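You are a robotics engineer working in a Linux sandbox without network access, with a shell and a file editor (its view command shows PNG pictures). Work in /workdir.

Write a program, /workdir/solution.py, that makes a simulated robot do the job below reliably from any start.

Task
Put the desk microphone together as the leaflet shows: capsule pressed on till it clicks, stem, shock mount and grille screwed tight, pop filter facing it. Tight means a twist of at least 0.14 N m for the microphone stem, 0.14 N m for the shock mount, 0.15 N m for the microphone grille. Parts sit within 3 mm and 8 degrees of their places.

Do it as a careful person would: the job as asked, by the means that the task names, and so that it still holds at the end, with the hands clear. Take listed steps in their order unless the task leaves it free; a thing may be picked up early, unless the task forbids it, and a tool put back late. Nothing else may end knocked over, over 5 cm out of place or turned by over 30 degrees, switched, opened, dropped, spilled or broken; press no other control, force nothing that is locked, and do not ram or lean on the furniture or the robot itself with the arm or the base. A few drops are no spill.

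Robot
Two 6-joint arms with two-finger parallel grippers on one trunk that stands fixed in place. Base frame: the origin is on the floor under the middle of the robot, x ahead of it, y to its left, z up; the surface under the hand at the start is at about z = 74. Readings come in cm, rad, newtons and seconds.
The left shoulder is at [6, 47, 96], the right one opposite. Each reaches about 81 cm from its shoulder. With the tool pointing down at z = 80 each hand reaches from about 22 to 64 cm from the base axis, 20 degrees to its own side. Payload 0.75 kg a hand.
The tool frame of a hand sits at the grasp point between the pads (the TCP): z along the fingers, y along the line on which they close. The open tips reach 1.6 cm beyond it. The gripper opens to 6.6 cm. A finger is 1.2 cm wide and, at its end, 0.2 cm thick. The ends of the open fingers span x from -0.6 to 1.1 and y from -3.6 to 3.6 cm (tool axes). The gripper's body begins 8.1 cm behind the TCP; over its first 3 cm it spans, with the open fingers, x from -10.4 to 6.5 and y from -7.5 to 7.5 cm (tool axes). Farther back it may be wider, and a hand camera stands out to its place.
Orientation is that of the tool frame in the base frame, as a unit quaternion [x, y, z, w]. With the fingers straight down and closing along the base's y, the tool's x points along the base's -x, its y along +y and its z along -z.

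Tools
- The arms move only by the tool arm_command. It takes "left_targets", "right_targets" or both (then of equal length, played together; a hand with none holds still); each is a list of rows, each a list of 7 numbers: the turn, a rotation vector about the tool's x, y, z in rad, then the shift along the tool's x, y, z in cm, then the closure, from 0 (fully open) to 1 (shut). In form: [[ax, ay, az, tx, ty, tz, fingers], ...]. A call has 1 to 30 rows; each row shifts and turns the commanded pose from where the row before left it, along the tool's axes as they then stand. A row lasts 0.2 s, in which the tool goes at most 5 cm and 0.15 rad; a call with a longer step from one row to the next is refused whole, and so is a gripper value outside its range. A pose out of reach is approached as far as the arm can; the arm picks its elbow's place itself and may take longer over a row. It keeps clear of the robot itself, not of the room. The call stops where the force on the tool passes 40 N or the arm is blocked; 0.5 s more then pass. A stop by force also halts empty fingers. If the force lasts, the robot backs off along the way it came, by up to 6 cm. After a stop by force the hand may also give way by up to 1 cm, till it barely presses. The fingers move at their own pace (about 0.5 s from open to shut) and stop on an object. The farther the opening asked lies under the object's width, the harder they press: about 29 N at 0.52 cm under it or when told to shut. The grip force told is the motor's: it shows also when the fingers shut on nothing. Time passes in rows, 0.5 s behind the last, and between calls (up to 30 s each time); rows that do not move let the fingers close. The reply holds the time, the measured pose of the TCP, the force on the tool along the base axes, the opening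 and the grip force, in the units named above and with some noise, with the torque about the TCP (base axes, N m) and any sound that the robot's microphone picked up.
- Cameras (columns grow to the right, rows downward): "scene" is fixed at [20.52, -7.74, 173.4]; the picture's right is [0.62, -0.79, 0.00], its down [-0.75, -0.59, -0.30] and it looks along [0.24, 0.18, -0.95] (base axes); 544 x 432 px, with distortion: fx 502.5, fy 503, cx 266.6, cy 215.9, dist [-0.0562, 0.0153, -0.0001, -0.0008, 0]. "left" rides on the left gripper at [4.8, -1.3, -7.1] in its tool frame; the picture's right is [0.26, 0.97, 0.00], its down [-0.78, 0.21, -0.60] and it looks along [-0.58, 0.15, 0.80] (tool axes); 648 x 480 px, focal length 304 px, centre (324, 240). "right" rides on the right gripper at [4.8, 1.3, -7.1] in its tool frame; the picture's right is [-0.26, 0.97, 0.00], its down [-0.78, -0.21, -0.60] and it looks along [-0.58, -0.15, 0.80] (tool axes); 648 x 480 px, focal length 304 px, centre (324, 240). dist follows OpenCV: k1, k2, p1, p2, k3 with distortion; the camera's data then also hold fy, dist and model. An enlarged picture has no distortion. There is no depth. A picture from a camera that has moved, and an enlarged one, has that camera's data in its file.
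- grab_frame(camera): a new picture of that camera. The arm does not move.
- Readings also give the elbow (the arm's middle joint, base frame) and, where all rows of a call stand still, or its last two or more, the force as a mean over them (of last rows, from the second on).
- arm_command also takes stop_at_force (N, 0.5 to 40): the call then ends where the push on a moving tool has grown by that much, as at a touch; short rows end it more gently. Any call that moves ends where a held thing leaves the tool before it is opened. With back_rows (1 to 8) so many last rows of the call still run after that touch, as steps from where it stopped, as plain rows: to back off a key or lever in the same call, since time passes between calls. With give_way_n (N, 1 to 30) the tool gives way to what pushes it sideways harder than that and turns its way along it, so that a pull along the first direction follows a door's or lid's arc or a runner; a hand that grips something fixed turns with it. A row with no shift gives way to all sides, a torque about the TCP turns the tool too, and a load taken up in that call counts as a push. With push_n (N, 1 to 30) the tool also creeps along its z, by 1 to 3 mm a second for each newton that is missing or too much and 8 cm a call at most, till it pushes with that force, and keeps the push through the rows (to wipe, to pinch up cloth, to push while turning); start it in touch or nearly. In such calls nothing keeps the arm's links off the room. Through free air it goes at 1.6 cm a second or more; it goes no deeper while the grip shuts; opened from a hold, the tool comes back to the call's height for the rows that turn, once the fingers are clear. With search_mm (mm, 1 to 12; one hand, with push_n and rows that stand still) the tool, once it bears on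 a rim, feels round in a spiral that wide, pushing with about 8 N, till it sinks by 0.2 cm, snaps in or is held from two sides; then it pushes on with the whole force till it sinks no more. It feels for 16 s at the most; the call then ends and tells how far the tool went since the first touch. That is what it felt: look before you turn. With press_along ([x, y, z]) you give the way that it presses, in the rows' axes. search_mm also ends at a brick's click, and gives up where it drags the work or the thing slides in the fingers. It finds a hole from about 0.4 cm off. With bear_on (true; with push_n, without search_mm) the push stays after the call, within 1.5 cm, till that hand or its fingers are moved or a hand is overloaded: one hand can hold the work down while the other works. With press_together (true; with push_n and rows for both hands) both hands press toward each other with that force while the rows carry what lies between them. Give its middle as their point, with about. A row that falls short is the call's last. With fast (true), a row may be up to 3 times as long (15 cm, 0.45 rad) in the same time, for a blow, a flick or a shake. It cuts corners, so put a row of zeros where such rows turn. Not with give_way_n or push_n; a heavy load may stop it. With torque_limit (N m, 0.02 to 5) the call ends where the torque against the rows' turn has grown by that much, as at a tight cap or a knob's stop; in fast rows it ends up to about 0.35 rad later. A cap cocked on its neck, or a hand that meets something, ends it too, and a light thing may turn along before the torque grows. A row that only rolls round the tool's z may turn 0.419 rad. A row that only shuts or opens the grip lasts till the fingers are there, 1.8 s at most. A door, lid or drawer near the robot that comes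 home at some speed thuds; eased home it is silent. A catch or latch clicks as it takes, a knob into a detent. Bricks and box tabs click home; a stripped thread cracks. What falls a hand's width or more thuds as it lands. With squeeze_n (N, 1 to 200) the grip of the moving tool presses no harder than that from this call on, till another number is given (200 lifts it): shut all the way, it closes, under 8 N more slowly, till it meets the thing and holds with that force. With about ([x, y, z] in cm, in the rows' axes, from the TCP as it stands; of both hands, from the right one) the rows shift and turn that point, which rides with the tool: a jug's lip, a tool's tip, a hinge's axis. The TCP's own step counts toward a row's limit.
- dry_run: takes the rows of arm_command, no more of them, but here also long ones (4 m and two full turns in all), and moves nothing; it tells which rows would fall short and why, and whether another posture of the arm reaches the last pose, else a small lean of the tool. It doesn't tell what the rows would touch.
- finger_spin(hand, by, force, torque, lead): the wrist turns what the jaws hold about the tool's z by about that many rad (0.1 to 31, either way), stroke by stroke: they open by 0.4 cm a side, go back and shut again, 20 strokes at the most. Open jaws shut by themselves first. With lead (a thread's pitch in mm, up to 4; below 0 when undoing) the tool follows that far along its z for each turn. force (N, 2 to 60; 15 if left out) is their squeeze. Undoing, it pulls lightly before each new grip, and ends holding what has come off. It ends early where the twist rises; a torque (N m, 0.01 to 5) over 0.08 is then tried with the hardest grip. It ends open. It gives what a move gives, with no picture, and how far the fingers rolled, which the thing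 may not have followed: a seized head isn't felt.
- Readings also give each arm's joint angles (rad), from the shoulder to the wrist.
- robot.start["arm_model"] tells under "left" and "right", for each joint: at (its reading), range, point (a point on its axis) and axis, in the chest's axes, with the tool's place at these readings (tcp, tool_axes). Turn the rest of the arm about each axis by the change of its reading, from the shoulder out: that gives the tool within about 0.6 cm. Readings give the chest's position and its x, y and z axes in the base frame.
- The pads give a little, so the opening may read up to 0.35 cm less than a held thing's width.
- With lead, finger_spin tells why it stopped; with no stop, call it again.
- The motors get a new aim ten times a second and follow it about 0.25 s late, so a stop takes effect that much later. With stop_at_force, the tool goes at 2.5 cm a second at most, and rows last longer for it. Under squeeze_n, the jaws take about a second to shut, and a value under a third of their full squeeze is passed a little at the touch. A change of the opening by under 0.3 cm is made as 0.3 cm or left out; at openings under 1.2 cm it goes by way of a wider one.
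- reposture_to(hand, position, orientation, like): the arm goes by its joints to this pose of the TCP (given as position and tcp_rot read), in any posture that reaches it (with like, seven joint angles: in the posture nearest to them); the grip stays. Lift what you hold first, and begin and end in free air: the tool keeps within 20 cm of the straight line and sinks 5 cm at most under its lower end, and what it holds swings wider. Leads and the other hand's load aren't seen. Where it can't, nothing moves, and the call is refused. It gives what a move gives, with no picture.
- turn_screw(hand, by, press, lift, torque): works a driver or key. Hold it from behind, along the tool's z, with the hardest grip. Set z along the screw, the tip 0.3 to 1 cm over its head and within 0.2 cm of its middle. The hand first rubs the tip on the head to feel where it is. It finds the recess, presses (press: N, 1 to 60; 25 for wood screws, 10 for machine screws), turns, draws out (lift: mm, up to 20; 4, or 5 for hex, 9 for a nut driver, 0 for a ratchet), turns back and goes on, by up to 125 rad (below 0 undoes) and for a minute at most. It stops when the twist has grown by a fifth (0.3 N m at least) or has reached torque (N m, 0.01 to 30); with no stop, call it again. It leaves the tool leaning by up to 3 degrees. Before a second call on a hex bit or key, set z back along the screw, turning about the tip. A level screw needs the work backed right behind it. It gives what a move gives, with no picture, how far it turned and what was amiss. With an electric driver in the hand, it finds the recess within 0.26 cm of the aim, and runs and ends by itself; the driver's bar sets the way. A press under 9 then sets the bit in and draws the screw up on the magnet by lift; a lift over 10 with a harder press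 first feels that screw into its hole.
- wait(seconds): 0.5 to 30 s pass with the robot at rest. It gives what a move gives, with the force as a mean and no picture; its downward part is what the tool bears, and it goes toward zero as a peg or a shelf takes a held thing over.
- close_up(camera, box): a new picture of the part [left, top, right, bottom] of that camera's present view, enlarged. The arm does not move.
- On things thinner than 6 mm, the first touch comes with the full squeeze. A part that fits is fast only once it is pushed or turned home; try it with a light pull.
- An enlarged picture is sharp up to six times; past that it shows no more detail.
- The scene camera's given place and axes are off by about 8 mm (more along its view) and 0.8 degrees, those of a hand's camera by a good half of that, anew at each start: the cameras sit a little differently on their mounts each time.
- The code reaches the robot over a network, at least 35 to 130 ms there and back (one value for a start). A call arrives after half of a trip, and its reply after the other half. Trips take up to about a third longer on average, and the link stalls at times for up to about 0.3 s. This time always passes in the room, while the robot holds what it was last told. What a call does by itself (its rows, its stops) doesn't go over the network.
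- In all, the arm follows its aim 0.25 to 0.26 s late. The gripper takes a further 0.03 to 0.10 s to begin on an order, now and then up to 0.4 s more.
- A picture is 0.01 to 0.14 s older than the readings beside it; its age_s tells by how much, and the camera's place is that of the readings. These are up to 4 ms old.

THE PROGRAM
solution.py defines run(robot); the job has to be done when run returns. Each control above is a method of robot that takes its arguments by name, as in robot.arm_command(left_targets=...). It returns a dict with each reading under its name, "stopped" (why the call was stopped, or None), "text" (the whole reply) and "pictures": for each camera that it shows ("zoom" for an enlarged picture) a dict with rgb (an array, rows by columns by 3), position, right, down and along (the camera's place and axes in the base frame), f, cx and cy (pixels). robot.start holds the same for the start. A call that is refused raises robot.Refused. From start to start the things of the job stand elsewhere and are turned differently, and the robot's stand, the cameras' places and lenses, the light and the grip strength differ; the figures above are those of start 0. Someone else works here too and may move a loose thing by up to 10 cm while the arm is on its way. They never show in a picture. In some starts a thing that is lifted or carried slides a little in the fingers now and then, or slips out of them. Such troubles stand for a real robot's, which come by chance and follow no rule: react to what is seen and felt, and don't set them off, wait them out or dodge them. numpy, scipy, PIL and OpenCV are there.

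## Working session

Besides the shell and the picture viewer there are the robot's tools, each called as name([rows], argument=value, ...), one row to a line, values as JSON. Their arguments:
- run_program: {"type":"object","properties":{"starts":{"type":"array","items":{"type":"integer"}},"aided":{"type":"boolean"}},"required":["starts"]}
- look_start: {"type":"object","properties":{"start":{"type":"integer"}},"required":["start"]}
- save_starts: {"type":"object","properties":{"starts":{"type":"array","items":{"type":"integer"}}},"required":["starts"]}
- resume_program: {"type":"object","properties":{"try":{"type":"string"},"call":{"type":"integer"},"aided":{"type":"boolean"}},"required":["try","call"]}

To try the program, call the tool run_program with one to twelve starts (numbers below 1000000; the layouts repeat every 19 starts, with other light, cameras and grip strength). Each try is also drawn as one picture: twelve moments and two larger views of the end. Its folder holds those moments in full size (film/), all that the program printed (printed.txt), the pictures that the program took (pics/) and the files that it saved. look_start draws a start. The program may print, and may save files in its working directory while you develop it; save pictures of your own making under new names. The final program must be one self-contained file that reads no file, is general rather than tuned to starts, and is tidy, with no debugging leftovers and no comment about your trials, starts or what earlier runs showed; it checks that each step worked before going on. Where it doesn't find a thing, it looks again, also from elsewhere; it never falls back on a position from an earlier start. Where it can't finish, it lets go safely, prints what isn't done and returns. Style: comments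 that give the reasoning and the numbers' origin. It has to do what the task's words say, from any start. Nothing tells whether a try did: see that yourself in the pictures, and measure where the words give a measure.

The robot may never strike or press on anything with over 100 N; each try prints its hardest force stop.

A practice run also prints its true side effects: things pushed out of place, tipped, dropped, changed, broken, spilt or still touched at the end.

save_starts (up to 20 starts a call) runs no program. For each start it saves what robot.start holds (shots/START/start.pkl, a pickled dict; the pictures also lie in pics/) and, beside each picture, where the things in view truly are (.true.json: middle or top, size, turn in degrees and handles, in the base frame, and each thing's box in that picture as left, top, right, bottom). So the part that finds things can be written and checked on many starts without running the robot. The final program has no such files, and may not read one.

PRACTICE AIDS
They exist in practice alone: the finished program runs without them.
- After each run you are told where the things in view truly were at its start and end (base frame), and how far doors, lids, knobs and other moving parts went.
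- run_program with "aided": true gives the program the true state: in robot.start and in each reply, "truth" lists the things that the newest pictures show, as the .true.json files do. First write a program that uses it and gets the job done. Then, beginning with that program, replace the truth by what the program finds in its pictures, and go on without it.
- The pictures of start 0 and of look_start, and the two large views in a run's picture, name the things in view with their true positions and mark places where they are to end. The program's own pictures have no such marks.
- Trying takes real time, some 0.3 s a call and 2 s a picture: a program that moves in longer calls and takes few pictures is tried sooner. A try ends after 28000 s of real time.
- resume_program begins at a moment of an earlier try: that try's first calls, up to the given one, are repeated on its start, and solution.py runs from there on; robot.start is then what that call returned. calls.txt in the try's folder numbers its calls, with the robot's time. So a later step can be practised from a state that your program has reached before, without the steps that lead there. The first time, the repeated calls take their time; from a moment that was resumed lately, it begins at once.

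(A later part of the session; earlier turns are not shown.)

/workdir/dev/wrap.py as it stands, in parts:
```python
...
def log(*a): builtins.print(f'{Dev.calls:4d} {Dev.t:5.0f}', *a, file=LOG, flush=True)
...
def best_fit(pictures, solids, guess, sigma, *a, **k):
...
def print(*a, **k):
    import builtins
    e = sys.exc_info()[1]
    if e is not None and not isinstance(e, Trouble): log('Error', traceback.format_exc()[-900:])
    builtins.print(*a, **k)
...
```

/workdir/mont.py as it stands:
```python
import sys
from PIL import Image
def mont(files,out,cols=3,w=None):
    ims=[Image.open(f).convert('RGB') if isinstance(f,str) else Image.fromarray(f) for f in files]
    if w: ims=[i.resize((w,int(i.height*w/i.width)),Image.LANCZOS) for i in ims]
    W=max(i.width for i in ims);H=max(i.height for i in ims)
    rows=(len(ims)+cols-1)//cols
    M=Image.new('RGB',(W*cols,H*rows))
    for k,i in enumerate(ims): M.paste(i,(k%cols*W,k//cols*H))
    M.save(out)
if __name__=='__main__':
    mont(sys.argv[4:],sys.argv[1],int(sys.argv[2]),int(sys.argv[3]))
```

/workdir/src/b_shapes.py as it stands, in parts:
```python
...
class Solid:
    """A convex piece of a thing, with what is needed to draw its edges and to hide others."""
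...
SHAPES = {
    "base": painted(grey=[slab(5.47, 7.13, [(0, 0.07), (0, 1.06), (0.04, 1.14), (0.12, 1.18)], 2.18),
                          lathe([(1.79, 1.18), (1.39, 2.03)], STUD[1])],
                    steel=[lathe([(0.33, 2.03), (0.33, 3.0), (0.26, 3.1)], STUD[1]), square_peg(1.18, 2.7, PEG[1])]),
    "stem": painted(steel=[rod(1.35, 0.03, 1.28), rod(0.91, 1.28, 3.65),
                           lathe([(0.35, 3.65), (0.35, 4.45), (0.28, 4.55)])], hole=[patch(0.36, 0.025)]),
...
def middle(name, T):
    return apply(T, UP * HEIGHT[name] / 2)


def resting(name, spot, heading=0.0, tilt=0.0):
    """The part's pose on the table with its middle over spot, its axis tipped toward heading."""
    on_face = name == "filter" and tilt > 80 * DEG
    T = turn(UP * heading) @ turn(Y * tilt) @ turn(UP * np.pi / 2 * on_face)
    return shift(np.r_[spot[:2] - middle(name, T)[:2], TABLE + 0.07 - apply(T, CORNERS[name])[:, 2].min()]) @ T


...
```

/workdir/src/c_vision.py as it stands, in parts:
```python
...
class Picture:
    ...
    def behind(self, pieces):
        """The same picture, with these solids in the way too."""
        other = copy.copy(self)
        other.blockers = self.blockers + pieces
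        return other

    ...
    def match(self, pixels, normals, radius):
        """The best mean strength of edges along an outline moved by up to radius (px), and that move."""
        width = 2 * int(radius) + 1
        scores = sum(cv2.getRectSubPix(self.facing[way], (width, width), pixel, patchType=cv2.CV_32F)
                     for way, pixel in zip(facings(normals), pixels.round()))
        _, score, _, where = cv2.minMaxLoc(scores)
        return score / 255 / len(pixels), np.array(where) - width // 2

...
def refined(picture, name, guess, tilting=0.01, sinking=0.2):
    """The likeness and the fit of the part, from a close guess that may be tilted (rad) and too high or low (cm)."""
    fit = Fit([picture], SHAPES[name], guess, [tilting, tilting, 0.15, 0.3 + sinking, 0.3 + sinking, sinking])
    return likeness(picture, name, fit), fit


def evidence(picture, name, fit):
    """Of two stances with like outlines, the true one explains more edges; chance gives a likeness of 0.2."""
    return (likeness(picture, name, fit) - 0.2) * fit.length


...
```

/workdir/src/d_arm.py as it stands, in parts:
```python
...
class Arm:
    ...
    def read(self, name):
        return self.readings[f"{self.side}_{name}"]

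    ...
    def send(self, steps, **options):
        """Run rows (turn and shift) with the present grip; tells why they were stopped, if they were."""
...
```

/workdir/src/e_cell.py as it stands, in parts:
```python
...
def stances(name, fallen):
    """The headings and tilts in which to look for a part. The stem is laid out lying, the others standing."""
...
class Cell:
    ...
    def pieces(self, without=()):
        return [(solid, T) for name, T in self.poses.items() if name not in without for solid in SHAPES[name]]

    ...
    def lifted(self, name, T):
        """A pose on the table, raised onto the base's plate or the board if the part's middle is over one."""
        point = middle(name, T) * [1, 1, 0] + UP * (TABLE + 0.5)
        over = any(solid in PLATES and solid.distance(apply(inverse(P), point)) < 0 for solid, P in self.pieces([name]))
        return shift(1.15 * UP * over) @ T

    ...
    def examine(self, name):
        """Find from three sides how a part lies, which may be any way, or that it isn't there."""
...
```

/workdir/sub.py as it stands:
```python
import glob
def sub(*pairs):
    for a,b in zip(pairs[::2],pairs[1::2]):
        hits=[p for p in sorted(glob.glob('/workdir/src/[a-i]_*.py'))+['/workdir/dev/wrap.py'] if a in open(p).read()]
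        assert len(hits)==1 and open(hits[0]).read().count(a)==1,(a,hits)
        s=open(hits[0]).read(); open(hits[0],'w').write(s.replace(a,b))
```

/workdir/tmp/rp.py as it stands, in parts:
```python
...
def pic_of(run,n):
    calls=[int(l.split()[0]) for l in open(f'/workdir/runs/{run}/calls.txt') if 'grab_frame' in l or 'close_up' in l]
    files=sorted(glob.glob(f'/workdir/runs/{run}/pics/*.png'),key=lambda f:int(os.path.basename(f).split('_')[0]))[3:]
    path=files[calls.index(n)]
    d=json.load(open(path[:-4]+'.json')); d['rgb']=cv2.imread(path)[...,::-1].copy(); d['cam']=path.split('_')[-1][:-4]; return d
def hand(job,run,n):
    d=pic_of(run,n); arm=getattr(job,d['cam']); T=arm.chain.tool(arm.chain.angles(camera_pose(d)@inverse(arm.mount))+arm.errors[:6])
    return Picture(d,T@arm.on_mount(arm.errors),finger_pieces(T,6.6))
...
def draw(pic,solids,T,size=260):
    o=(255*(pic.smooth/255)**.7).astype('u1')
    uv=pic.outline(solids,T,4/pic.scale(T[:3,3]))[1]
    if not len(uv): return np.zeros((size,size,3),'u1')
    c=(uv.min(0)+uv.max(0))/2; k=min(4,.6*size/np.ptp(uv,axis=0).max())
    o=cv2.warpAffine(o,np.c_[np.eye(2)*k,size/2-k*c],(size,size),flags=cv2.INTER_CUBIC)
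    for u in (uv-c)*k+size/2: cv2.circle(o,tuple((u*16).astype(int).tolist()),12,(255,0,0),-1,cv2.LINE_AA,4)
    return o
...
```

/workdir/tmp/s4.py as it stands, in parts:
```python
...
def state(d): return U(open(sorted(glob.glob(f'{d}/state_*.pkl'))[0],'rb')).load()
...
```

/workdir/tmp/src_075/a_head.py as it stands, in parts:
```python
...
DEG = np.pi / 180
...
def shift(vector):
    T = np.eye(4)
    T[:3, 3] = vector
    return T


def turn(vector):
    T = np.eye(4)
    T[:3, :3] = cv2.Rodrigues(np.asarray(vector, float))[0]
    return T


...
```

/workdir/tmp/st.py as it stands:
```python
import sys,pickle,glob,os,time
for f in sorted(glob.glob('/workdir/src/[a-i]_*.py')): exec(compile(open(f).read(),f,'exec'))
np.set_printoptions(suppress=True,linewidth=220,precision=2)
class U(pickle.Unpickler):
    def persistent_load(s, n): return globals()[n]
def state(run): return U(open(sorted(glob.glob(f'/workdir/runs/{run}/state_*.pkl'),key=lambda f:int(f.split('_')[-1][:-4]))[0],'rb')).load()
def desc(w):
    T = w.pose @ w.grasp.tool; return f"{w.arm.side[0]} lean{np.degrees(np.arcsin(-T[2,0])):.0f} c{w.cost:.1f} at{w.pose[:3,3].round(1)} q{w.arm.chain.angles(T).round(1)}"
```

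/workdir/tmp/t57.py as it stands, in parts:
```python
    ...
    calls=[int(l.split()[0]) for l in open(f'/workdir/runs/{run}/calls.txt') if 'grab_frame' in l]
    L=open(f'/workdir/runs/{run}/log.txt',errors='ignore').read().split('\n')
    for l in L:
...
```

```bash
cd /workdir; grep -a "RESULT\|RAKE\|STRAIGHT" runs/076_*/log.txt | sed 's/  */ /g; s/runs\/076_//; s/\/log.txt//; s/array//g' | cut -c1-210; echo; grep -a "GRIP filter\|stance filter\|trouble\|gap" runs/076_start61/log.txt | awk '$1>1150' | sed 's/  */ /g' | cut -c1-130
```

```text
start61: 265 419 RESULT DROP stem from [ 38.13 -29.58 86.01] to ([38.1, -29.6, 76.3], 120.0, 0)
start61:1215 1609 RESULT DROP filter from [ 51.82 -26.17 100.24] to ([53.1, -25.9, 76.1], -79.0, 78)
start62: 926 1331 RESULT DROP grille from [ 54.16 -34.8 82.51] to ([62.2, -23.8, 76.1], 119.0, 89)
start62:1336 1953 RESULT DROP post from [ 53.06 -12.73 81.93] to ([55.6, -5.5, 74.9], 4.0, 91)
start63: 693 1023 RESULT DROP grille from [42.45 20.14 79.31] to ([42.6, 19.5, 76.2], 179.0, 0)
start63: 747 1140 RAKE grille [42.02 20.26 76.13] ([42.6, 19.5, 76.2], 179.0, 0) [([-0.38, -0.32, -0.87, 36.96, 16.01, 76.34]), np.float64(2.156792326922143), ([ 7.66, 6.43, -0. ])]
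start63:1097 1576 RESULT DROP post from [55.08 -7.78 81.93] to ([54.7, -8.7, 81.0], -110.0, 0)
start64: 217 408 RESULT DROP stem from [37.82 -5.45 85.8 ] to ([33.4, 12.3, 75.1], -1.0, 97)
start64: 270 513 RAKE stem [34.45 11.79 74.84] ([33.4, 12.3, 75.1], -1.0, 97) [([ 0.25, 0.43, -0.87, 36.22, 14.84, 76.34]), np.float64(1.4737427117546589), ([-5. , -8.66, -0. ])]
start64:1181 1751 RESULT DROP filter from [ 56.96 -31.68 83.92] to ([63.8, -31.6, 74.7], -101.0, 94)
start64:1302 1973 RAKE filter [ 64.09 -32.51 74.71] ([63.8, -31.6, 74.7], -101.0, 94) [None, None, None]
start64:1347 2062 RAKE filter [ 64.08 -32.5 74.71] ([63.8, -31.6, 74.7], -101.0, 94) [None, None, None]
start64:1392 2143 RAKE filter [ 64.1 -32.53 74.68] ([63.8, -31.6, 74.7], -101.0, 94) [None, None, None]
start64:1437 2225 RAKE filter [ 64.12 -32.53 74.72] ([63.8, -31.6, 74.7], -101.0, 94) [None, None, None]
start64:1483 2309 RAKE filter [ 64.1 -32.52 74.69] ([63.8, -31.6, 74.7], -101.0, 94) [None, None, None]
start64:1529 2394 RAKE filter [ 64.11 -32.51 74.72] ([63.8, -31.6, 74.7], -101.0, 94) [None, None, None]
start64:1574 2477 RAKE filter [ 64.13 -32.51 74.69] ([63.8, -31.6, 74.7], -101.0, 94) [None, None, None]
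start64:1620 2561 RAKE filter [ 64.13 -32.5 74.68] ([63.8, -31.6, 74.7], -101.0, 94) [None, None, None]
start64:1665 2642 RAKE filter [ 64.1 -32.52 74.71] ([63.8, -31.6, 74.7], -101.0, 94) [None, None, None]
start64:1711 2726 RAKE filter [ 64.09 -32.51 74.68] ([63.8, -31.6, 74.7], -101.0, 94) [None, None, None]
start64:1756 2809 RAKE filter [ 64.17 -32.53 74.66] ([63.8, -31.6, 74.7], -101.0, 94) [None, None, None]
start64:1801 2892 RAKE filter [ 64.14 -32.52 74.66] ([63.8, -31.6, 74.7], -101.0, 94) [None, None, None]
start64:1847 2975 RAKE filter [ 64.11 -32.53 74.69] ([63.8, -31.6, 74.7], -101.0, 94) [None, None, None]
start64:1892 3057 RAKE filter [ 64.1 -32.52 74.72] ([63.8, -31.6, 74.7], -101.0, 94) [None, None, None]
start64:1937 3139 RAKE filter [ 64.15 -32.52 74.69] ([63.8, -31.6, 74.7], -101.0, 94) [None, None, None]
start64:1983 3223 RAKE filter [ 64.08 -32.5 74.69] ([63.8, -31.6, 74.7], -101.0, 94) [None, None, None]
start65: 593 892 RESULT DROP body from [ 66.23 -10.97 79.41] to ([65.9, -10.6, 78.6], 140.0, 0)
start65:1121 1608 RESULT DROP filter from [ 53.93 -17.71 81.87] to ([58.5, -14.6, 75.6], -24.0, 97)
start66: 625 906 RESULT DROP capsule from [57.79 10.73 79.85] to ([57.3, 10.5, 74.9], 41.0, 0)
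start66:1076 1508 RESULT DROP filter from [ 57.3 -24.8 80.65] to ([56.7, -24.9, 80.2], -52.0, 0)

1188 1576 GRIP filter r lean0 c0.3 at[ 56.7 -26. 75.1] q[ 0.4 0.8 1. 0. 1.3 -1.1]
1205 1595 gap 0.68
1215 1609 !! trouble: dropped
1259 1674 !! trouble: the filter is not on its seat
1263 1690 !! trouble: the filter is not on its seat
1267 1704 !! trouble: the filter is not on its seat
1273 1719 stance filter 104 [ 1.94 -0.26 0.16] ([53.1, -25.9, 76.1], -79.0, 78)
1274 1719 GRIP filter r lean-54 c10.6 at[ 59.2 -28.6 77.5] q[ 0.6 0.9 1.6 -1.4 0.9 -1. ]
1289 1744 !! trouble: the fingers have missed the filter
1330 1803 stance filter 99 [ 1.94 -0.47 0.25] ([51.9, -27.3, 75.9], -78.0, 78)
1335 1823 GRIP filter r lean-48 c12.5 at[ 57.8 -30.8 76.9] q[ 0.6 0.8 1.7 -1.4 0.7 -0.7]
1349 1842 !! trouble: the fingers have missed the filter
1390 1900 stance filter 96 [2. 0.11 0.25] ([50.5, -28.3, 75.3], -68.0, 85)
1395 1920 GRIP filter r lean-46 c15.9 at[ 57.3 -29.4 76.1] q[ 0.6 0.7 1.8 -1.5 0.6 -1. ]
1412 1941 !! trouble: the fingers have missed the filter
1453 2000 stance filter 94 [ 1.9 -0.26 0.03] ([49.9, -28.8, 75.3], -70.0, 86)
1458 2019 GRIP filter r lean-44 c18.6 at[ 55.9 -31.9 75.7] q[ 0.6 0.7 1.7 -1.3 0.7 -0.9]
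1474 2039 !! trouble: the fingers have missed the filter
1514 2097 stance filter 94 [ 1.86 -0.33 -0. ] ([49.4, -28.6, 75.3], -69.0, 86)
1519 2117 GRIP filter r lean-44 c21.5 at[ 55.2 -32. 75.6] q[ 0.6 0.7 1.7 -1.2 0.7 -0.9]
1533 2135 !! trouble: the fingers don't get to the filter
1573 2193 stance filter 94 [ 1.83 -0.35 -0.04] ([49.8, -28.5, 75.3], -68.0, 86)
1578 2213 GRIP filter r lean-44 c24.7 at[ 55.1 -32.4 75.6] q[ 0.6 0.8 1.7 -1.1 0.8 -0.9]
1594 2234 !! trouble: the fingers have missed the filter
1634 2292 stance filter 93 [ 1.71 -0.32 -0.12] ([49.4, -28.6, 75.3], -60.0, 86)
1639 2312 GRIP filter r lean-43 c27.1 at[ 54.3 -32.8 75.5] q[ 0.6 0.8 1.6 -1.1 0.9 -0.9]
1654 2334 !! trouble: the fingers don't get to the filter
1694 2393 stance filter 85 [ 0.2 -0.03 -0.2 ] ([49.6, -29.2, 75.3], -63.0, 86)
1699 2413 GRIP filter r lean-35 c28.7 at[ 45.4 -31.5 75. ] q[ 0.4 1.1 1. -0.1 1.7 -0. ]
1713 2431 !! trouble: the fingers don't get to the filter
1753 2490 stance filter 85 [ 0.19 -0.08 -0.24] ([49.8, -29.9, 75.3], -62.0, 86)
1758 2510 GRIP filter r lean-35 c31.6 at[ 45.6 -32.3 75. ] q[ 0.4 1. 1. -0.1 1.7 -0.1]
1772 2528 !! trouble: the fingers don't get to the filter
1812 2588 stance filter 85 [ 0.17 -0.14 -0.17] ([49.8, -29.9, 75.3], -62.0, 86)
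1817 2609 GRIP filter r lean-35 c34.7 at[ 45.6 -32.4 75. ] q[ 0.4 1.1 1. -0.1 1.7 -0.1]
1831 2627 !! trouble: the fingers don't get to the filter
1871 2686 stance filter 85 [ 0.12 -0.1 -0.14] ([49.8, -29.9, 75.3], -63.0, 86)
1876 2708 GRIP filter r lean-35 c37.7 at[ 45.5 -32.3 75. ] q[ 0.4 1.1 1. -0.1 1.7 -0.1]
1892 2728 gap 1.7
1917 2755 GRIP filter r lean20 c0.5 at[ 40.9 -25.8 74. ] q[ 0.6 0.3 2.1 -0.4 0.6 0.9]
1931 2770 gap 0.7
1974 2815 !! trouble: the filter sits askew
1982 2830 GRIP filter l lean26 c1.1 at[33.5 -6.4 85.9] q[-1. 0.7 0.9 -0.3 1.2 0.9]
1998 2850 gap 0.68
```

```bash
cd /workdir; grep -a "GRIP\|stance\|trouble\|STOP\|RAKE\|PUT\|HEARD" runs/076_start64/log.txt | sed 's/  */ /g' | awk '$1>500 && $1<1500' | cut -c1-170 | head -50; grep -a -B12 "missed the foam" runs/076_start62/log.txt | sed 's/  */ /g' | cut -c1-150
```

```text
 557 940 GRIP mount r lean20 c0.7 at[39.9 6.4 74. ] q[ 1. 1. 0.9 0. 0.9 -0.1]
 729 1166 GRIP body l lean30 c0.6 at[58.5 11.1 74. ] q[-0.7 0.9 1.1 0.4 0.7 -0.7]
 792 1242 GRIP capsule r lean0 c1.7 at[ 46.2 -33.8 74. ] q[ 0.3 0.6 1.8 0. 0.8 -0.5]
 865 1332 HEARD snap
 871 1337 GRIP grille r lean20 c3.9 at[ 66.2 -26.3 74. ] q[ 0.3 1.1 0.7 0.2 1. -0.7]
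1054 1592 GRIP foam r lean-0 c0.0 at[ 40.1 -21.2 74. ] q[ 0.6 0.6 1.7 -0. 0.8 -0.1]
1070 1616 STOP stopped in row 1 (right hand): the held thing left the tool; the commanded pose is now the measured one
1104 1656 GRIP post r lean20 c0.3 at[ 56.2 -23.2 75.2] q[ 0.5 0.6 1.4 -0.2 0.8 0.6]
1156 1720 GRIP filter r lean-0 c0.3 at[ 56.3 -31.7 75.3] q[ 0.3 0.7 1.2 -0. 1.2 -1.3]
1181 1751 !! trouble: dropped
1224 1818 !! trouble: the filter is not on its seat
1228 1834 !! trouble: the filter sits askew
1229 1834 GRIP filter r lean15 c2.1 at[31.8 -6.3 85.7] q[ 1.2 0.2 1.7 -0.3 0.8 -0.2]
1246 1862 !! trouble: the fingers have missed the filter
1287 1927 !! trouble: the filter is not on its seat
1291 1943 !! trouble: the filter is not on its seat
1301 1973 stance filter 93 [ 0.3 -0.91 0.01] ([63.8, -31.6, 74.7], -101.0, 94)
1302 1973 RAKE filter [ 64.09 -32.51 74.71] ([63.8, -31.6, 74.7], -101.0, 94) [None, None, None]
1302 1973 !! trouble: no hand can get at the filter
1342 2041 stance filter 93 [ 0.29 -0.9 0.01] ([63.8, -31.6, 74.7], -101.0, 94)
1347 2062 RAKE filter [ 64.08 -32.5 74.71] ([63.8, -31.6, 74.7], -101.0, 94) [None, None, None]
1347 2062 !! trouble: no hand can get at the filter
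1387 2123 stance filter 93 [ 0.32 -0.93 -0.02] ([63.8, -31.6, 74.7], -101.0, 94)
1392 2143 RAKE filter [ 64.1 -32.53 74.68] ([63.8, -31.6, 74.7], -101.0, 94) [None, None, None]
1392 2143 !! trouble: no hand can get at the filter
1432 2204 stance filter 93 [ 0.33 -0.93 0.02] ([63.8, -31.6, 74.7], -101.0, 94)
1437 2225 RAKE filter [ 64.12 -32.53 74.72] ([63.8, -31.6, 74.7], -101.0, 94) [None, None, None]
1437 2225 !! trouble: no hand can get at the filter
1477 2286 stance filter 93 [ 0.31 -0.93 -0.01] ([63.8, -31.6, 74.7], -101.0, 94)
1483 2309 RAKE filter [ 64.1 -32.52 74.69] ([63.8, -31.6, 74.7], -101.0, 94) [None, None, None]
1483 2309 !! trouble: no hand can get at the filter
1168 1718 insp grille q0.87 l18 d [-0.3 0.4 -0. ] [ 0.19 0.06 -0.09] err [ 0.41 -0.19 0.19] tilt 1 pic 177
1168 1718 inspL grille q0.88 l19 d [-0.5 0.3 -0. ] [ 0.21 0.06 -0.09] err [ 0.42 -0.2 0.19] tilt 1 pic 177
1175 1727 close grille [ 0.29 -0.05 0.59]
1177 1728 lowered -0.02 of 0.6 F [0.0, 0.2, 13.5]
1191 1742 stroke True end 0.35 roll -0.91 gap 4.06 [36.13 -6.16 92.37] F [0.3, -0.1, 1.2] [-0.05, 0.04, 0.26, 0.25, 0.24, 0.32, 0.27, 0.26, 0.27, 0.28
1191 1742 let go right None None F [0.3, -0.1, 1.2]
1197 1748 let go left None None F [-0.1, 0.7, 0.0]
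1205 1754 sight built q0.78 l87 d [ 0.1 0.1 -0.4] [ 0.03 -0.2 0.12] err [ 0.39 -0.26 0.12] tilt 0 pic 178
1205 1754 GRIP foam r lean0 c0.1 at[ 31.2 -17.8 74. ] q[ 0.9 0.5 1.9 -0. 0.7 0.5]
1210 1771 find foam q1.00 l22 d [0.2 0. 0. ] [-0.28 0.02 0.07] err [ 0.26 -0.17 0.08] tilt 0 pic 179
1214 1774 find foam q0.95 l24 d [ 0.2 -0.1 -0. ] [-0.05 0.02 0.06] err [ 0.2 -0.16 0.14] tilt 0 pic 180
1223 1783 STOP stopped in row 1 (right hand): the held thing left the tool; the commanded pose is now the measured one
1223 1783 !! trouble: the fingers have missed the foam
```

```bash
cd /workdir; grep -a -A12 "RAKE" runs/076_start63/log.txt | grep -av "  examine grille q" | sed 's/  */ /g' | cut -c1-150; awk '$1>=260 && $1<=480' runs/076_start64/log.txt | grep -av "  examine stem q\|meas\|sight\|insp\|find" | sed 's/  */ /g' | cut -c1-190 | head -30; grep -a -A3 "held thing left" runs/07[056]*/log.txt | grep -a "gap\|trouble" | sed 's/  */ /g; s/runs\///; s/\/log.txt//' | cut -c1-90 | head -40; sed -n 1220,1224p runs/076_start62/calls.txt
```

```text
 747 1140 RAKE grille [42.02 20.26 76.13] ([42.6, 19.5, 76.2], 179.0, 0) [array([-0.38, -0.32, -0.87, 36.96, 16.01, 76.34]), np.float64(2.156792326922
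 781 1180 examine grille [49.68 26.69 76.13]
 787 1190 stance grille 2 [-0.33 0.9 -0.27] ([49.0, 24.9, 76.2], 174.0, 0)
 787 1190 GRIP grille l lean21 c1.0 at[48.7 25.8 74.1] q[-0.6 0.6 1.8 0.5 0.6 -1.3]
 790 1200 find grille q0.74 l19 d [ 0.2 0.1 -0. ] [-0.34 0.13 0.06] err [-0.67 1.03 0.13] tilt 0 pic 129
 794 1203 find grille q0.77 l20 d [0.3 0.1 0. ] [-0. -0.03 -0.05] err [-0.66 0.99 0.08] tilt 0 pic 130
 801 1209 gap 4.08
 806 1213 meas grille q0.73 l17 d [ 0. 0. -0.] [ 0.06 0.05 -0.08] err [-0.62 1.03 -0.11] tilt 1 pic 131
 806 1213 measL grille q0.79 l15 d [ 4. -16.1 -0.3] [ 0.9 0.27 -0.14] err [-0.39 1.1 -0.26] tilt 1 pic 131
 806 1213 measLS grille q0.75 l16 d [ 1.3 -7.3 0. ] [1.09 0.29 1.3 ] err [ 0.12 1.23 -0.54] tilt 1 pic 131
 806 1213 INSERT grille l lean20 c0.7 at[31.1 0.4 89.5] q[-1.1 0.4 1.5 -0. 0.9 0. ]
 807 1220 outlook 0.0 0.0
 812 1224 meas grille q0.81 l16 d [ 0.1 0. -0. ] [ 0. 0.02 -0. ] err [0.14 0.62 0.07] tilt 1 pic 132
 262 495 !! trouble: the stem is not on its seat
 262 495 examine stem [34.49 11.52 75.27]
 269 513 stance stem 97 [ 1.05 -0.48 -0.26] ([33.4, 12.3, 75.1], -1.0, 97)
 270 513 poses base[37. -7.]:[ 0.9 -0.29 -0.07] foam[ 40. -21.]:[ 0.49 -0.52 -0.06] body[58. 11.]:[ 1.07 -0.68 0.02] mount[40. 6.]:[ 0.98 -0.5 0.03] grille[ 66. -26.]:[ 0.54 -0.77 0.02] caps
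 270 513 RAKE stem [34.45 11.79 74.84] ([33.4, 12.3, 75.1], -1.0, 97) [array([ 0.25, 0.43, -0.87, 36.22, 14.84, 76.34]), np.float64(1.4737427117546589), array([-5. , -8.66, -0. ])]
 303 554 examine stem [29.45 3.13 74.84]
 312 578 stance stem 98 [ 1.05 -0.22 -0.16] ([28.9, 3.2, 75.1], 45.0, 97)
 312 578 GRIP stem l lean-36 c13.8 at[31. 1. 75.6] q[-0.9 0.6 2. -1.8 0.4 -1.3]
 328 609 gap 1.77
 333 613 PUT l lean60 c8.8 at[35. 16. 74.] q[-1.2 1. 1.3 0.8 1.6 -2.5]
 334 615 !! trouble: the left hand was stopped on its way
 334 615 TROUBLE
 334 615 let go left stem [30.56 0.15 83.14] F [0.4, -0.6, -2.1]
 371 672 !! trouble: the stem is not on its seat
 375 688 !! trouble: the stem is not on its seat
 379 702 !! trouble: the stem is not on its seat
 379 702 examine stem [28.53 2.99 76.33]
 385 714 stance stem 2 [ 1.05 -0.17 -0.24] ([27.7, 3.2, 76.3], -83.0, 0)
 386 714 poses base[37. -7.]:[ 0.89 -0.27 -0.07] foam[ 40. -21.]:[ 0.49 -0.52 -0.06] body[58. 11.]:[ 1.07 -0.68 0.02] mount[40. 6.]:[ 0.98 -0.5 0.03] grille[ 66. -26.]:[ 0.54 -0.77 0.02] cap
 386 714 GRIP stem r lean2 c0.0 at[28.8 3.1 74.1] q[ 1.1 0.9 1.1 -0. 1.1 0.1]
 401 734 gap 1.8
 406 737 INSERT stem r lean0 c0.1 at[38.1 -6.9 76.1] q[ 0.9 0.8 1.3 0. 1.1 -0.6]
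 407 742 outlook 0.0 0.0
 412 746 outlook 0.0 0.0
 420 755 tap [-0.5 0.06] at [-0.45 0.22 0.19] F [-1.9, -1.3, 10.4]
 426 760 tap [ 0.5 -0.06] at [ 0.6 -0.07 0.2 ] F [-1.7, -2.1, 9.9]
 430 763 tap [0. 0.] at [-0.01 -0.15 -0.28] F [-3.5, -4.7, 0.8]
 434 766 lowered -0.01 of 1.0 F [-2.6, -4.5, 16.6]
 434 766 let go right stem [38.14 -7.12 76.9 ] F [-2.6, -4.5, 16.6]
 453 787 close stem [ 0.31 -0.01 -0.7 ]
070_start42- 96 215 gap 5.3
070_start42- 876 1277 gap 5.14
070_start43- 394 609 !! trouble: the right hand was stopped on its way
070_start43-1152 1630 gap 5.28
070_start45- 873 1269 gap 5.11
070_start48- 216 399 !! trouble: the left hand was stopped on its way
070_start48- 998 1532 gap 5.29
075_start55- 996 1462 gap 5.26
075_start57- 100 211 gap 5.31
075_start57- 210 395 gap 5.19
075_start59- 97 225 gap 5.25
075_start59-1089 1574 gap 5.25
075_start60-1022 1531 gap 5.19
076_start61-1105 1480 gap 5.29
076_start62-1223 1783 !! trouble: the fingers have missed the foam
076_start62-1282 1888 gap 5.25
076_start64- 334 615 !! trouble: the left hand was stopped on its way
076_start64-1070 1616 gap 5.28
076_start65- 998 1463 gap 5.33
076_start66- 964 1383 gap 5.28
1220 1780.0 s arm_command
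1221 1780.9 s arm_command
1222 1781.7 s arm_command
1223 1782.8 s arm_command
1224 1783.6 s arm_command
```

```bash
cd /workdir; export OMP_NUM_THREADS=1 OPENBLAS_NUM_THREADS=1; python3 - <<'EOF'
from sub import sub
sub('''        self.send([np.zeros(6)])
        return self.read("finger_gap")''','''        if self.send([np.zeros(6)]):  # foam that gives in the grip counts as lost, which stops the call early
            self.send([np.zeros(6)])
        return self.read("finger_gap")''')
EOF
cat > tmp/t61.py <<'EOF'
exec(open('/workdir/tmp/rp.py').read())
import re
run='076_start61'; job=state(run); job.doubt=.01,.17; job.convincing=.4; job.use=lambda a:0; board=job.poses['board']
calls=[int(l.split()[0]) for l in open(f'/workdir/runs/{run}/calls.txt') if 'grab_frame' in l]
rows=[]
for l in open(f'/workdir/runs/{run}/log.txt',errors='ignore').read().split('\n'):
    m=re.match(r'\s*(\d+)\s+\d+\s+examine filter \[(.*)\]',l)
    if m: c0=int(m[1]); g=np.array(m[2].split(),float)
    m=re.match(r'\s*(\d+)\s+\d+\s+stance filter (\S+) .*\(\[(.*)\], (\S+), (\S+)\)',l)
    if m and int(m[1]) in (1273,1390,1573,1694):
        t=np.array(m[3].split(','),float)
        pics=[hand(job,run,n) for n in calls if c0<n<=int(m[1]) and pic_of(run,n)['cam']!='scene']
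        it=iter(pics); job.view=lambda *a,**k:[p for p in [next(it,None)] if p]
        job.poses={'board':board,'filter':resting('filter',g,0,93*DEG)}; job.refuted=[]
        job.examine('filter'); T=job.poses.get('filter'); ok=T is not None; T=T if ok else job.refuted[-1][1]
        ps=[p.behind(job.pieces(['filter'])) for p in pics]
        print(m[1],'true',m[4],m[5],'was',m[2],'now',round(np.degrees(np.arccos(np.clip(T[2,2],-1,1)))),ok,'like',np.round([refined(p,'filter',T)[0] for p in ps],2),'off',(middle('filter',T)-t).round(1),flush=True)
        rows.append(np.hstack([draw(p,SHAPES['filter'],T,260) for p in (ps+ps)[:3]]))
cv2.imwrite('tmp/o.png',np.vstack([np.hstack(rows[:2]),np.hstack(rows[2:])])[...,::-1])
EOF
python3 tmp/t61.py
```

```text
1273 true -79.0 78 was 104 now 79 True like [0.85 0.91 0.75] off [ 0.1 -0.   0. ]
1390 true -68.0 85 was 96 now 90 True like [0.55 0.81 0.33] off [2.  0.1 0.3]
1573 true -68.0 86 was 94 now 84 True like [0.68 0.81 0.65] off [ 0.2  0.2 -0.2]
1694 true -63.0 86 was 85 now 84 True like [0.84 0.95 0.81] off [ 0.2 -0.  -0.3]
```

View /workdir/tmp/o.png

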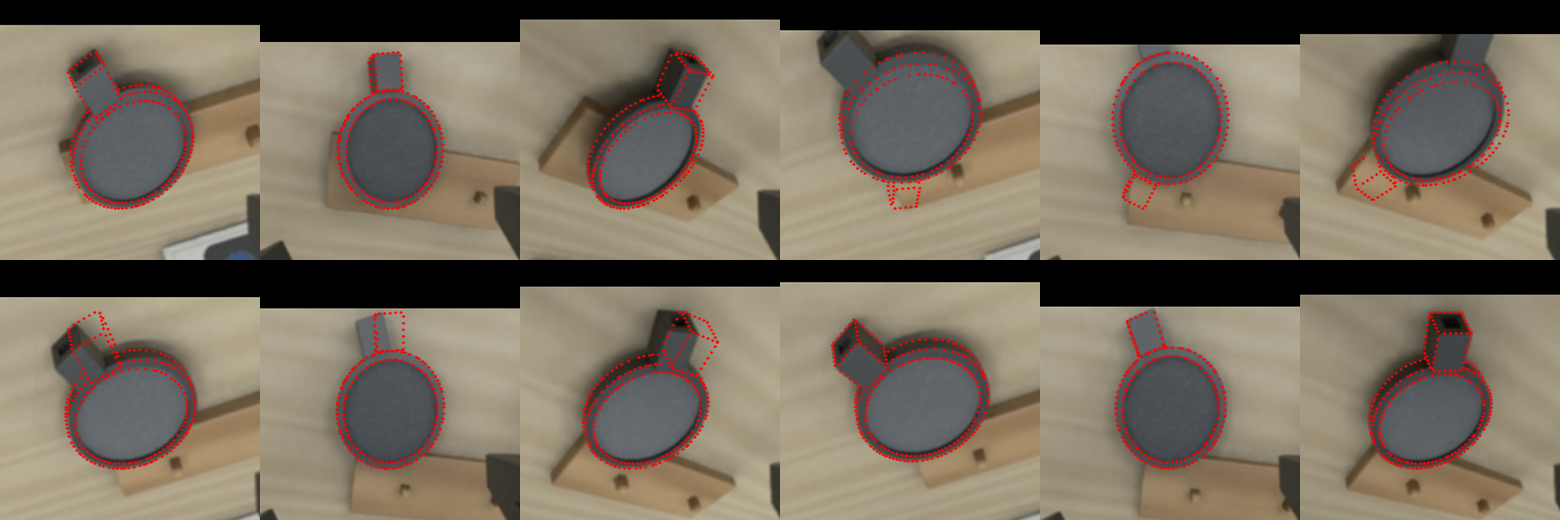

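```bash
cd /workdir; export OMP_NUM_THREADS=1 OPENBLAS_NUM_THREADS=1; python3 - <<'EOF'
from sub import sub
sub('''        guesses = [self.lifted(name, resting(name, place, *stance)) for stance in stances(name, True)]
        fits = [best_fit(pictures, SHAPES[name], T, [0.1, 0.1, 0.15, 0.5, 0.5, 0.4], shift(middle(name, T)))
                for T in [guess] + sorted(guesses, key=promise)[-4:]]
        self.poses[name] = max(fits, key=lambda fit: sum(evidence(picture, name, fit) for picture in pictures)).pose
''','''        def best(known, guesses):
            fits = [best_fit(pictures, SHAPES[name], T, [0.1, 0.1, 0.15, 0.5, 0.5, 0.4], shift(middle(name, T)))
                    for T in [known] + sorted(guesses, key=promise)[-4:]]
            return max(fits, key=lambda fit: sum(evidence(picture, name, fit) for picture in pictures)).pose

        pose = best(guess, [self.lifted(name, resting(name, place, *stance)) for stance in stances(name, True)])
        if name == "filter":  # a disc that is propped on something fits alike whichever way the foot points
            pose = best(pose, [pose @ shift(DISC) @ turn(Y * angle) @ shift(-DISC) for angle in np.arange(40) * 9 * DEG])
        self.poses[name] = pose
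''',
'''    return Solid([(radius * np.cos(a), y, 6 + radius * np.sin(a)) for a in angles for y in (-half, half)])
''','''    return Solid([DISC + (radius * np.cos(a), y, radius * np.sin(a)) for a in angles for y in (-half, half)])
''',
'''PEG = np.array([0, -4.98, 0])  # the post's axis on the base
''','''PEG = np.array([0, -4.98, 0])  # the post's axis on the base
DISC = np.array([0, 0, 6])  # the middle of the filter's disc
''')
EOF
sed -i 's/in (1273,1390,1573,1694)/in (1273,1330,1390,1453,1514,1573,1634,1694)/; s/^cv2.imwrite.*//' tmp/t61.py; time python3 tmp/t61.py; awk '$1>=1694 && $1<=1714' runs/076_start61/log.txt | sed 's/  */ /g' | grep -av "poses" | cut -c1-170;  awk '$1>=1871 && $1<=1893' runs/076_start61/log.txt | sed 's/  */ /g' | grep -av "poses" | cut -c1-170; awk '$1>=1931 && $1<=1976' runs/076_start61/log.txt | sed 's/  */ /g' | grep -av "poses\|measL" | cut -c1-170
```

```text
1273 true -79.0 78 was 104 now 78 True like [0.85 0.92 0.77] off [ 0.1 -0.   0.1]
1330 true -78.0 78 was 99 now 93 True like [0.25 0.18 0.15] off [ 3.3  1.  -1.1]
1390 true -68.0 85 was 96 now 83 True like [0.86 0.98 0.74] off [ 0.2  0.1 -0.1]
1453 true -70.0 86 was 94 now 85 True like [0.85 0.96 0.86] off [ 0.2  0.  -0.2]
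1514 true -69.0 86 was 94 now 85 True like [0.86 0.94 0.85] off [ 0.2  0.  -0.2]
1573 true -68.0 86 was 94 now 84 True like [0.85 0.95 0.79] off [ 0.2  0.  -0.2]
1634 true -60.0 86 was 93 now 85 True like [0.86 0.94 0.84] off [ 0.2 -0.  -0.3]
1694 true -63.0 86 was 85 now 84 True like [0.82 0.95 0.81] off [ 0.2  0.  -0.3]
1694 2393 stance filter 85 [ 0.2 -0.03 -0.2 ] ([49.6, -29.2, 75.3], -63.0, 86)
1696 2408 sight built q0.59 l83 d [ 0.3 -0.3 0.7] [-0.05 -0.1 0. ] err [0.19 0.11 0. ] tilt 0 pic 376
1696 2408 insp foam q0.96 l27 d [0.1 0. 0. ] [ 0.09 0.03 -1.94] err [ 0.2 0.07 -0.01] tilt 0 pic 376
1696 2408 inspL foam q1.00 l27 d [ 1.9 -3.8 0. ] [ 0.25 0.11 -1.97] err [ 0.17 0.06 -0.05] tilt 0 pic 376
1696 2408 there foam True
1698 2413 sight built q0.77 l165 d [ 0.5 -0.3 -0.5] [ 0.01 0.06 -0.11] err [ 0.19 0.15 -0.11] tilt 0 pic 377
1698 2413 insp post q0.82 l43 d [ 0.3 -0.2 0. ] [-0.01 -0.04 -0.02] err [ 0.2 0.09 -0.1 ] tilt 0 pic 377
1698 2413 inspL post q0.82 l43 d [ 0.3 -0.2 0. ] [ 0. -0.03 -0.04] err [ 0.21 0.1 -0.12] tilt 0 pic 377
1698 2413 there post True
1699 2413 GRIP filter r lean-35 c28.7 at[ 45.4 -31.5 75. ] q[ 0.4 1.1 1. -0.1 1.7 -0. ]
1702 2423 find filter q0.88 l38 d [-0.2 0.2 -0.2] [-0.18 -0.15 -0.12] err [ 0.03 -0.19 -0.03] tilt 86 pic 379
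1706 2425 find filter q0.86 l31 d [0.2 0.4 0.3] [-0.05 -0.04 -0.02] err [-0.04 -0.2 -0.07] tilt 86 pic 380
1713 2431 !! trouble: the fingers don't get to the filter
1713 2431 TROUBLE
1713 2431 let go right None None F [1.9, 2.9, 19.3]
1871 2686 stance filter 85 [ 0.12 -0.1 -0.14] ([49.8, -29.9, 75.3], -63.0, 86)
1873 2703 sight built q0.62 l89 d [ 0.3 -0.3 1.1] [ 0.01 -0.07 0.01] err [0.24 0.08 0.01] tilt 0 pic 448
1873 2703 insp foam q0.92 l26 d [ 0. -0. 0.] [ 0.07 0.03 -1.96] err [ 0.23 0.06 -0.03] tilt 0 pic 448
1873 2703 inspL foam q1.00 l25 d [ 2.1 -4.1 0. ] [ 0.24 0.12 -1.95] err [ 0.2 0.05 -0.02] tilt 0 pic 448
1873 2703 there foam True
1875 2708 sight built q0.75 l159 d [ 0.5 -0.2 -0.9] [-0.04 0.08 -0.11] err [ 0.19 0.15 -0.11] tilt 0 pic 449
1875 2708 insp post q0.84 l44 d [ 0.3 -0.2 0. ] [-0.02 -0.04 -0.02] err [ 0.2 0.09 -0.09] tilt 0 pic 449
1875 2708 inspL post q0.84 l45 d [ 0.3 -0.1 0. ] [-0. -0.03 -0.06] err [ 0.22 0.1 -0.13] tilt 0 pic 449
1875 2708 there post True
1876 2708 GRIP filter r lean-35 c37.7 at[ 45.5 -32.3 75. ] q[ 0.4 1.1 1. -0.1 1.7 -0.1]
1879 2717 find filter q0.91 l37 d [-0.2 0.1 -0.6] [-0.12 -0.02 -0.06] err [ 0.02 -0.17 0. ] tilt 86 pic 451
1883 2720 find filter q0.88 l30 d [ 0.1 -0.1 0.3] [-0.05 -0.12 -0.09] err [-0.04 -0.27 -0.07] tilt 86 pic 452
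1892 2728 gap 1.7
1931 2770 gap 0.7
1936 2773 meas filter q0.73 l32 d [0.2 0.1 0.1] [0.1 0.06 0.12] err [-0.11 -0.04 0.3 ] tilt 0 pic 458
1936 2773 INSERT filter r lean20 c0.3 at[32.9 -6.6 85.4] q[ 0.9 0.3 1.6 0.2 0.9 -0.5]
1938 2782 outlook 5.0 5.0
1945 2787 meas filter q0.80 l29 d [-0.1 -0.1 -0.1] [ 0.01 -0.01 -0.5 ] err [ 0.12 -0.09 0.28] tilt 0 pic 459
1945 2787 sight built q0.73 l135 d [ 0.6 -0.2 -0. ] [-0.08 -0.01 -0.15] err [ 0.11 0.12 -0.15] tilt 0 pic 459
1945 2787 insp post q0.79 l23 d [ 0.2 -0.1 -0. ] [ 0.02 -0.05 0. ] err [ 0.17 0.06 -0.1 ] tilt 0 pic 459
1945 2787 inspL post q0.83 l25 d [ 0.6 -0.7 -0. ] [ 0.06 -0.04 0.21] err [0.14 0.04 0.11] tilt 0 pic 459
1945 2787 outlook 5.0 5.0
1947 2792 meas filter q0.83 l31 d [ 0.1 -0. -0.1] [ 0.03 0.04 -0.13] err [ 0.14 -0.11 0.18] tilt 1 pic 460
1947 2792 sight built q0.73 l137 d [ 0.3 -0.2 0.1] [ 0.05 -0.12 -0.15] err [ 0.15 -0.01 -0.15] tilt 0 pic 460
1947 2792 insp post q0.85 l24 d [ 0.1 -0.1 -0. ] [ 0.01 -0.03 -0. ] err [ 0.19 -0.04 -0.11] tilt 0 pic 460
1947 2792 inspL post q0.85 l24 d [ 0.4 -0.7 0. ] [ 0.06 -0.01 0.12] err [ 0.19 -0.05 0.01] tilt 0 pic 460
1961 2806 tap [0. 0.] at [-0.03 -0.06 -1.16] F [1.1, 0.7, -0.4]
1965 2809 lowered 0.0 of 1.5 F [0.8, 1.6, 8.7]
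1965 2809 let go right filter [33.55 -6.26 85.67] F [0.8, 1.6, 8.7]
1974 2815 sight built q0.82 l77 d [ 0.3 -0.1 -0.7] [-0.04 0.06 -0.01] err [ 0.11 0.04 -0.01] tilt 0 pic 461
1974 2815 insp filter q0.80 l34 d [ 0.2 -0.1 0.3] [ 0.04 -0.04 -0.01] err [ 0.18 -0. -0.02] tilt 0 pic 461
1974 2815 inspL filter q0.93 l37 d [ 3.6 -1.1 0.5] [ 0.01 -0.14 0.45] err [ 0.07 -0.41 0.44] tilt 0 pic 461
1974 2815 !! trouble: the filter sits askew
1974 2815 TROUBLE
1974 2815 let go right None None F [0.6, 0.6, -2.3]
real	1m50.042s
user	1m44.850s
sys	0m0.160s
```

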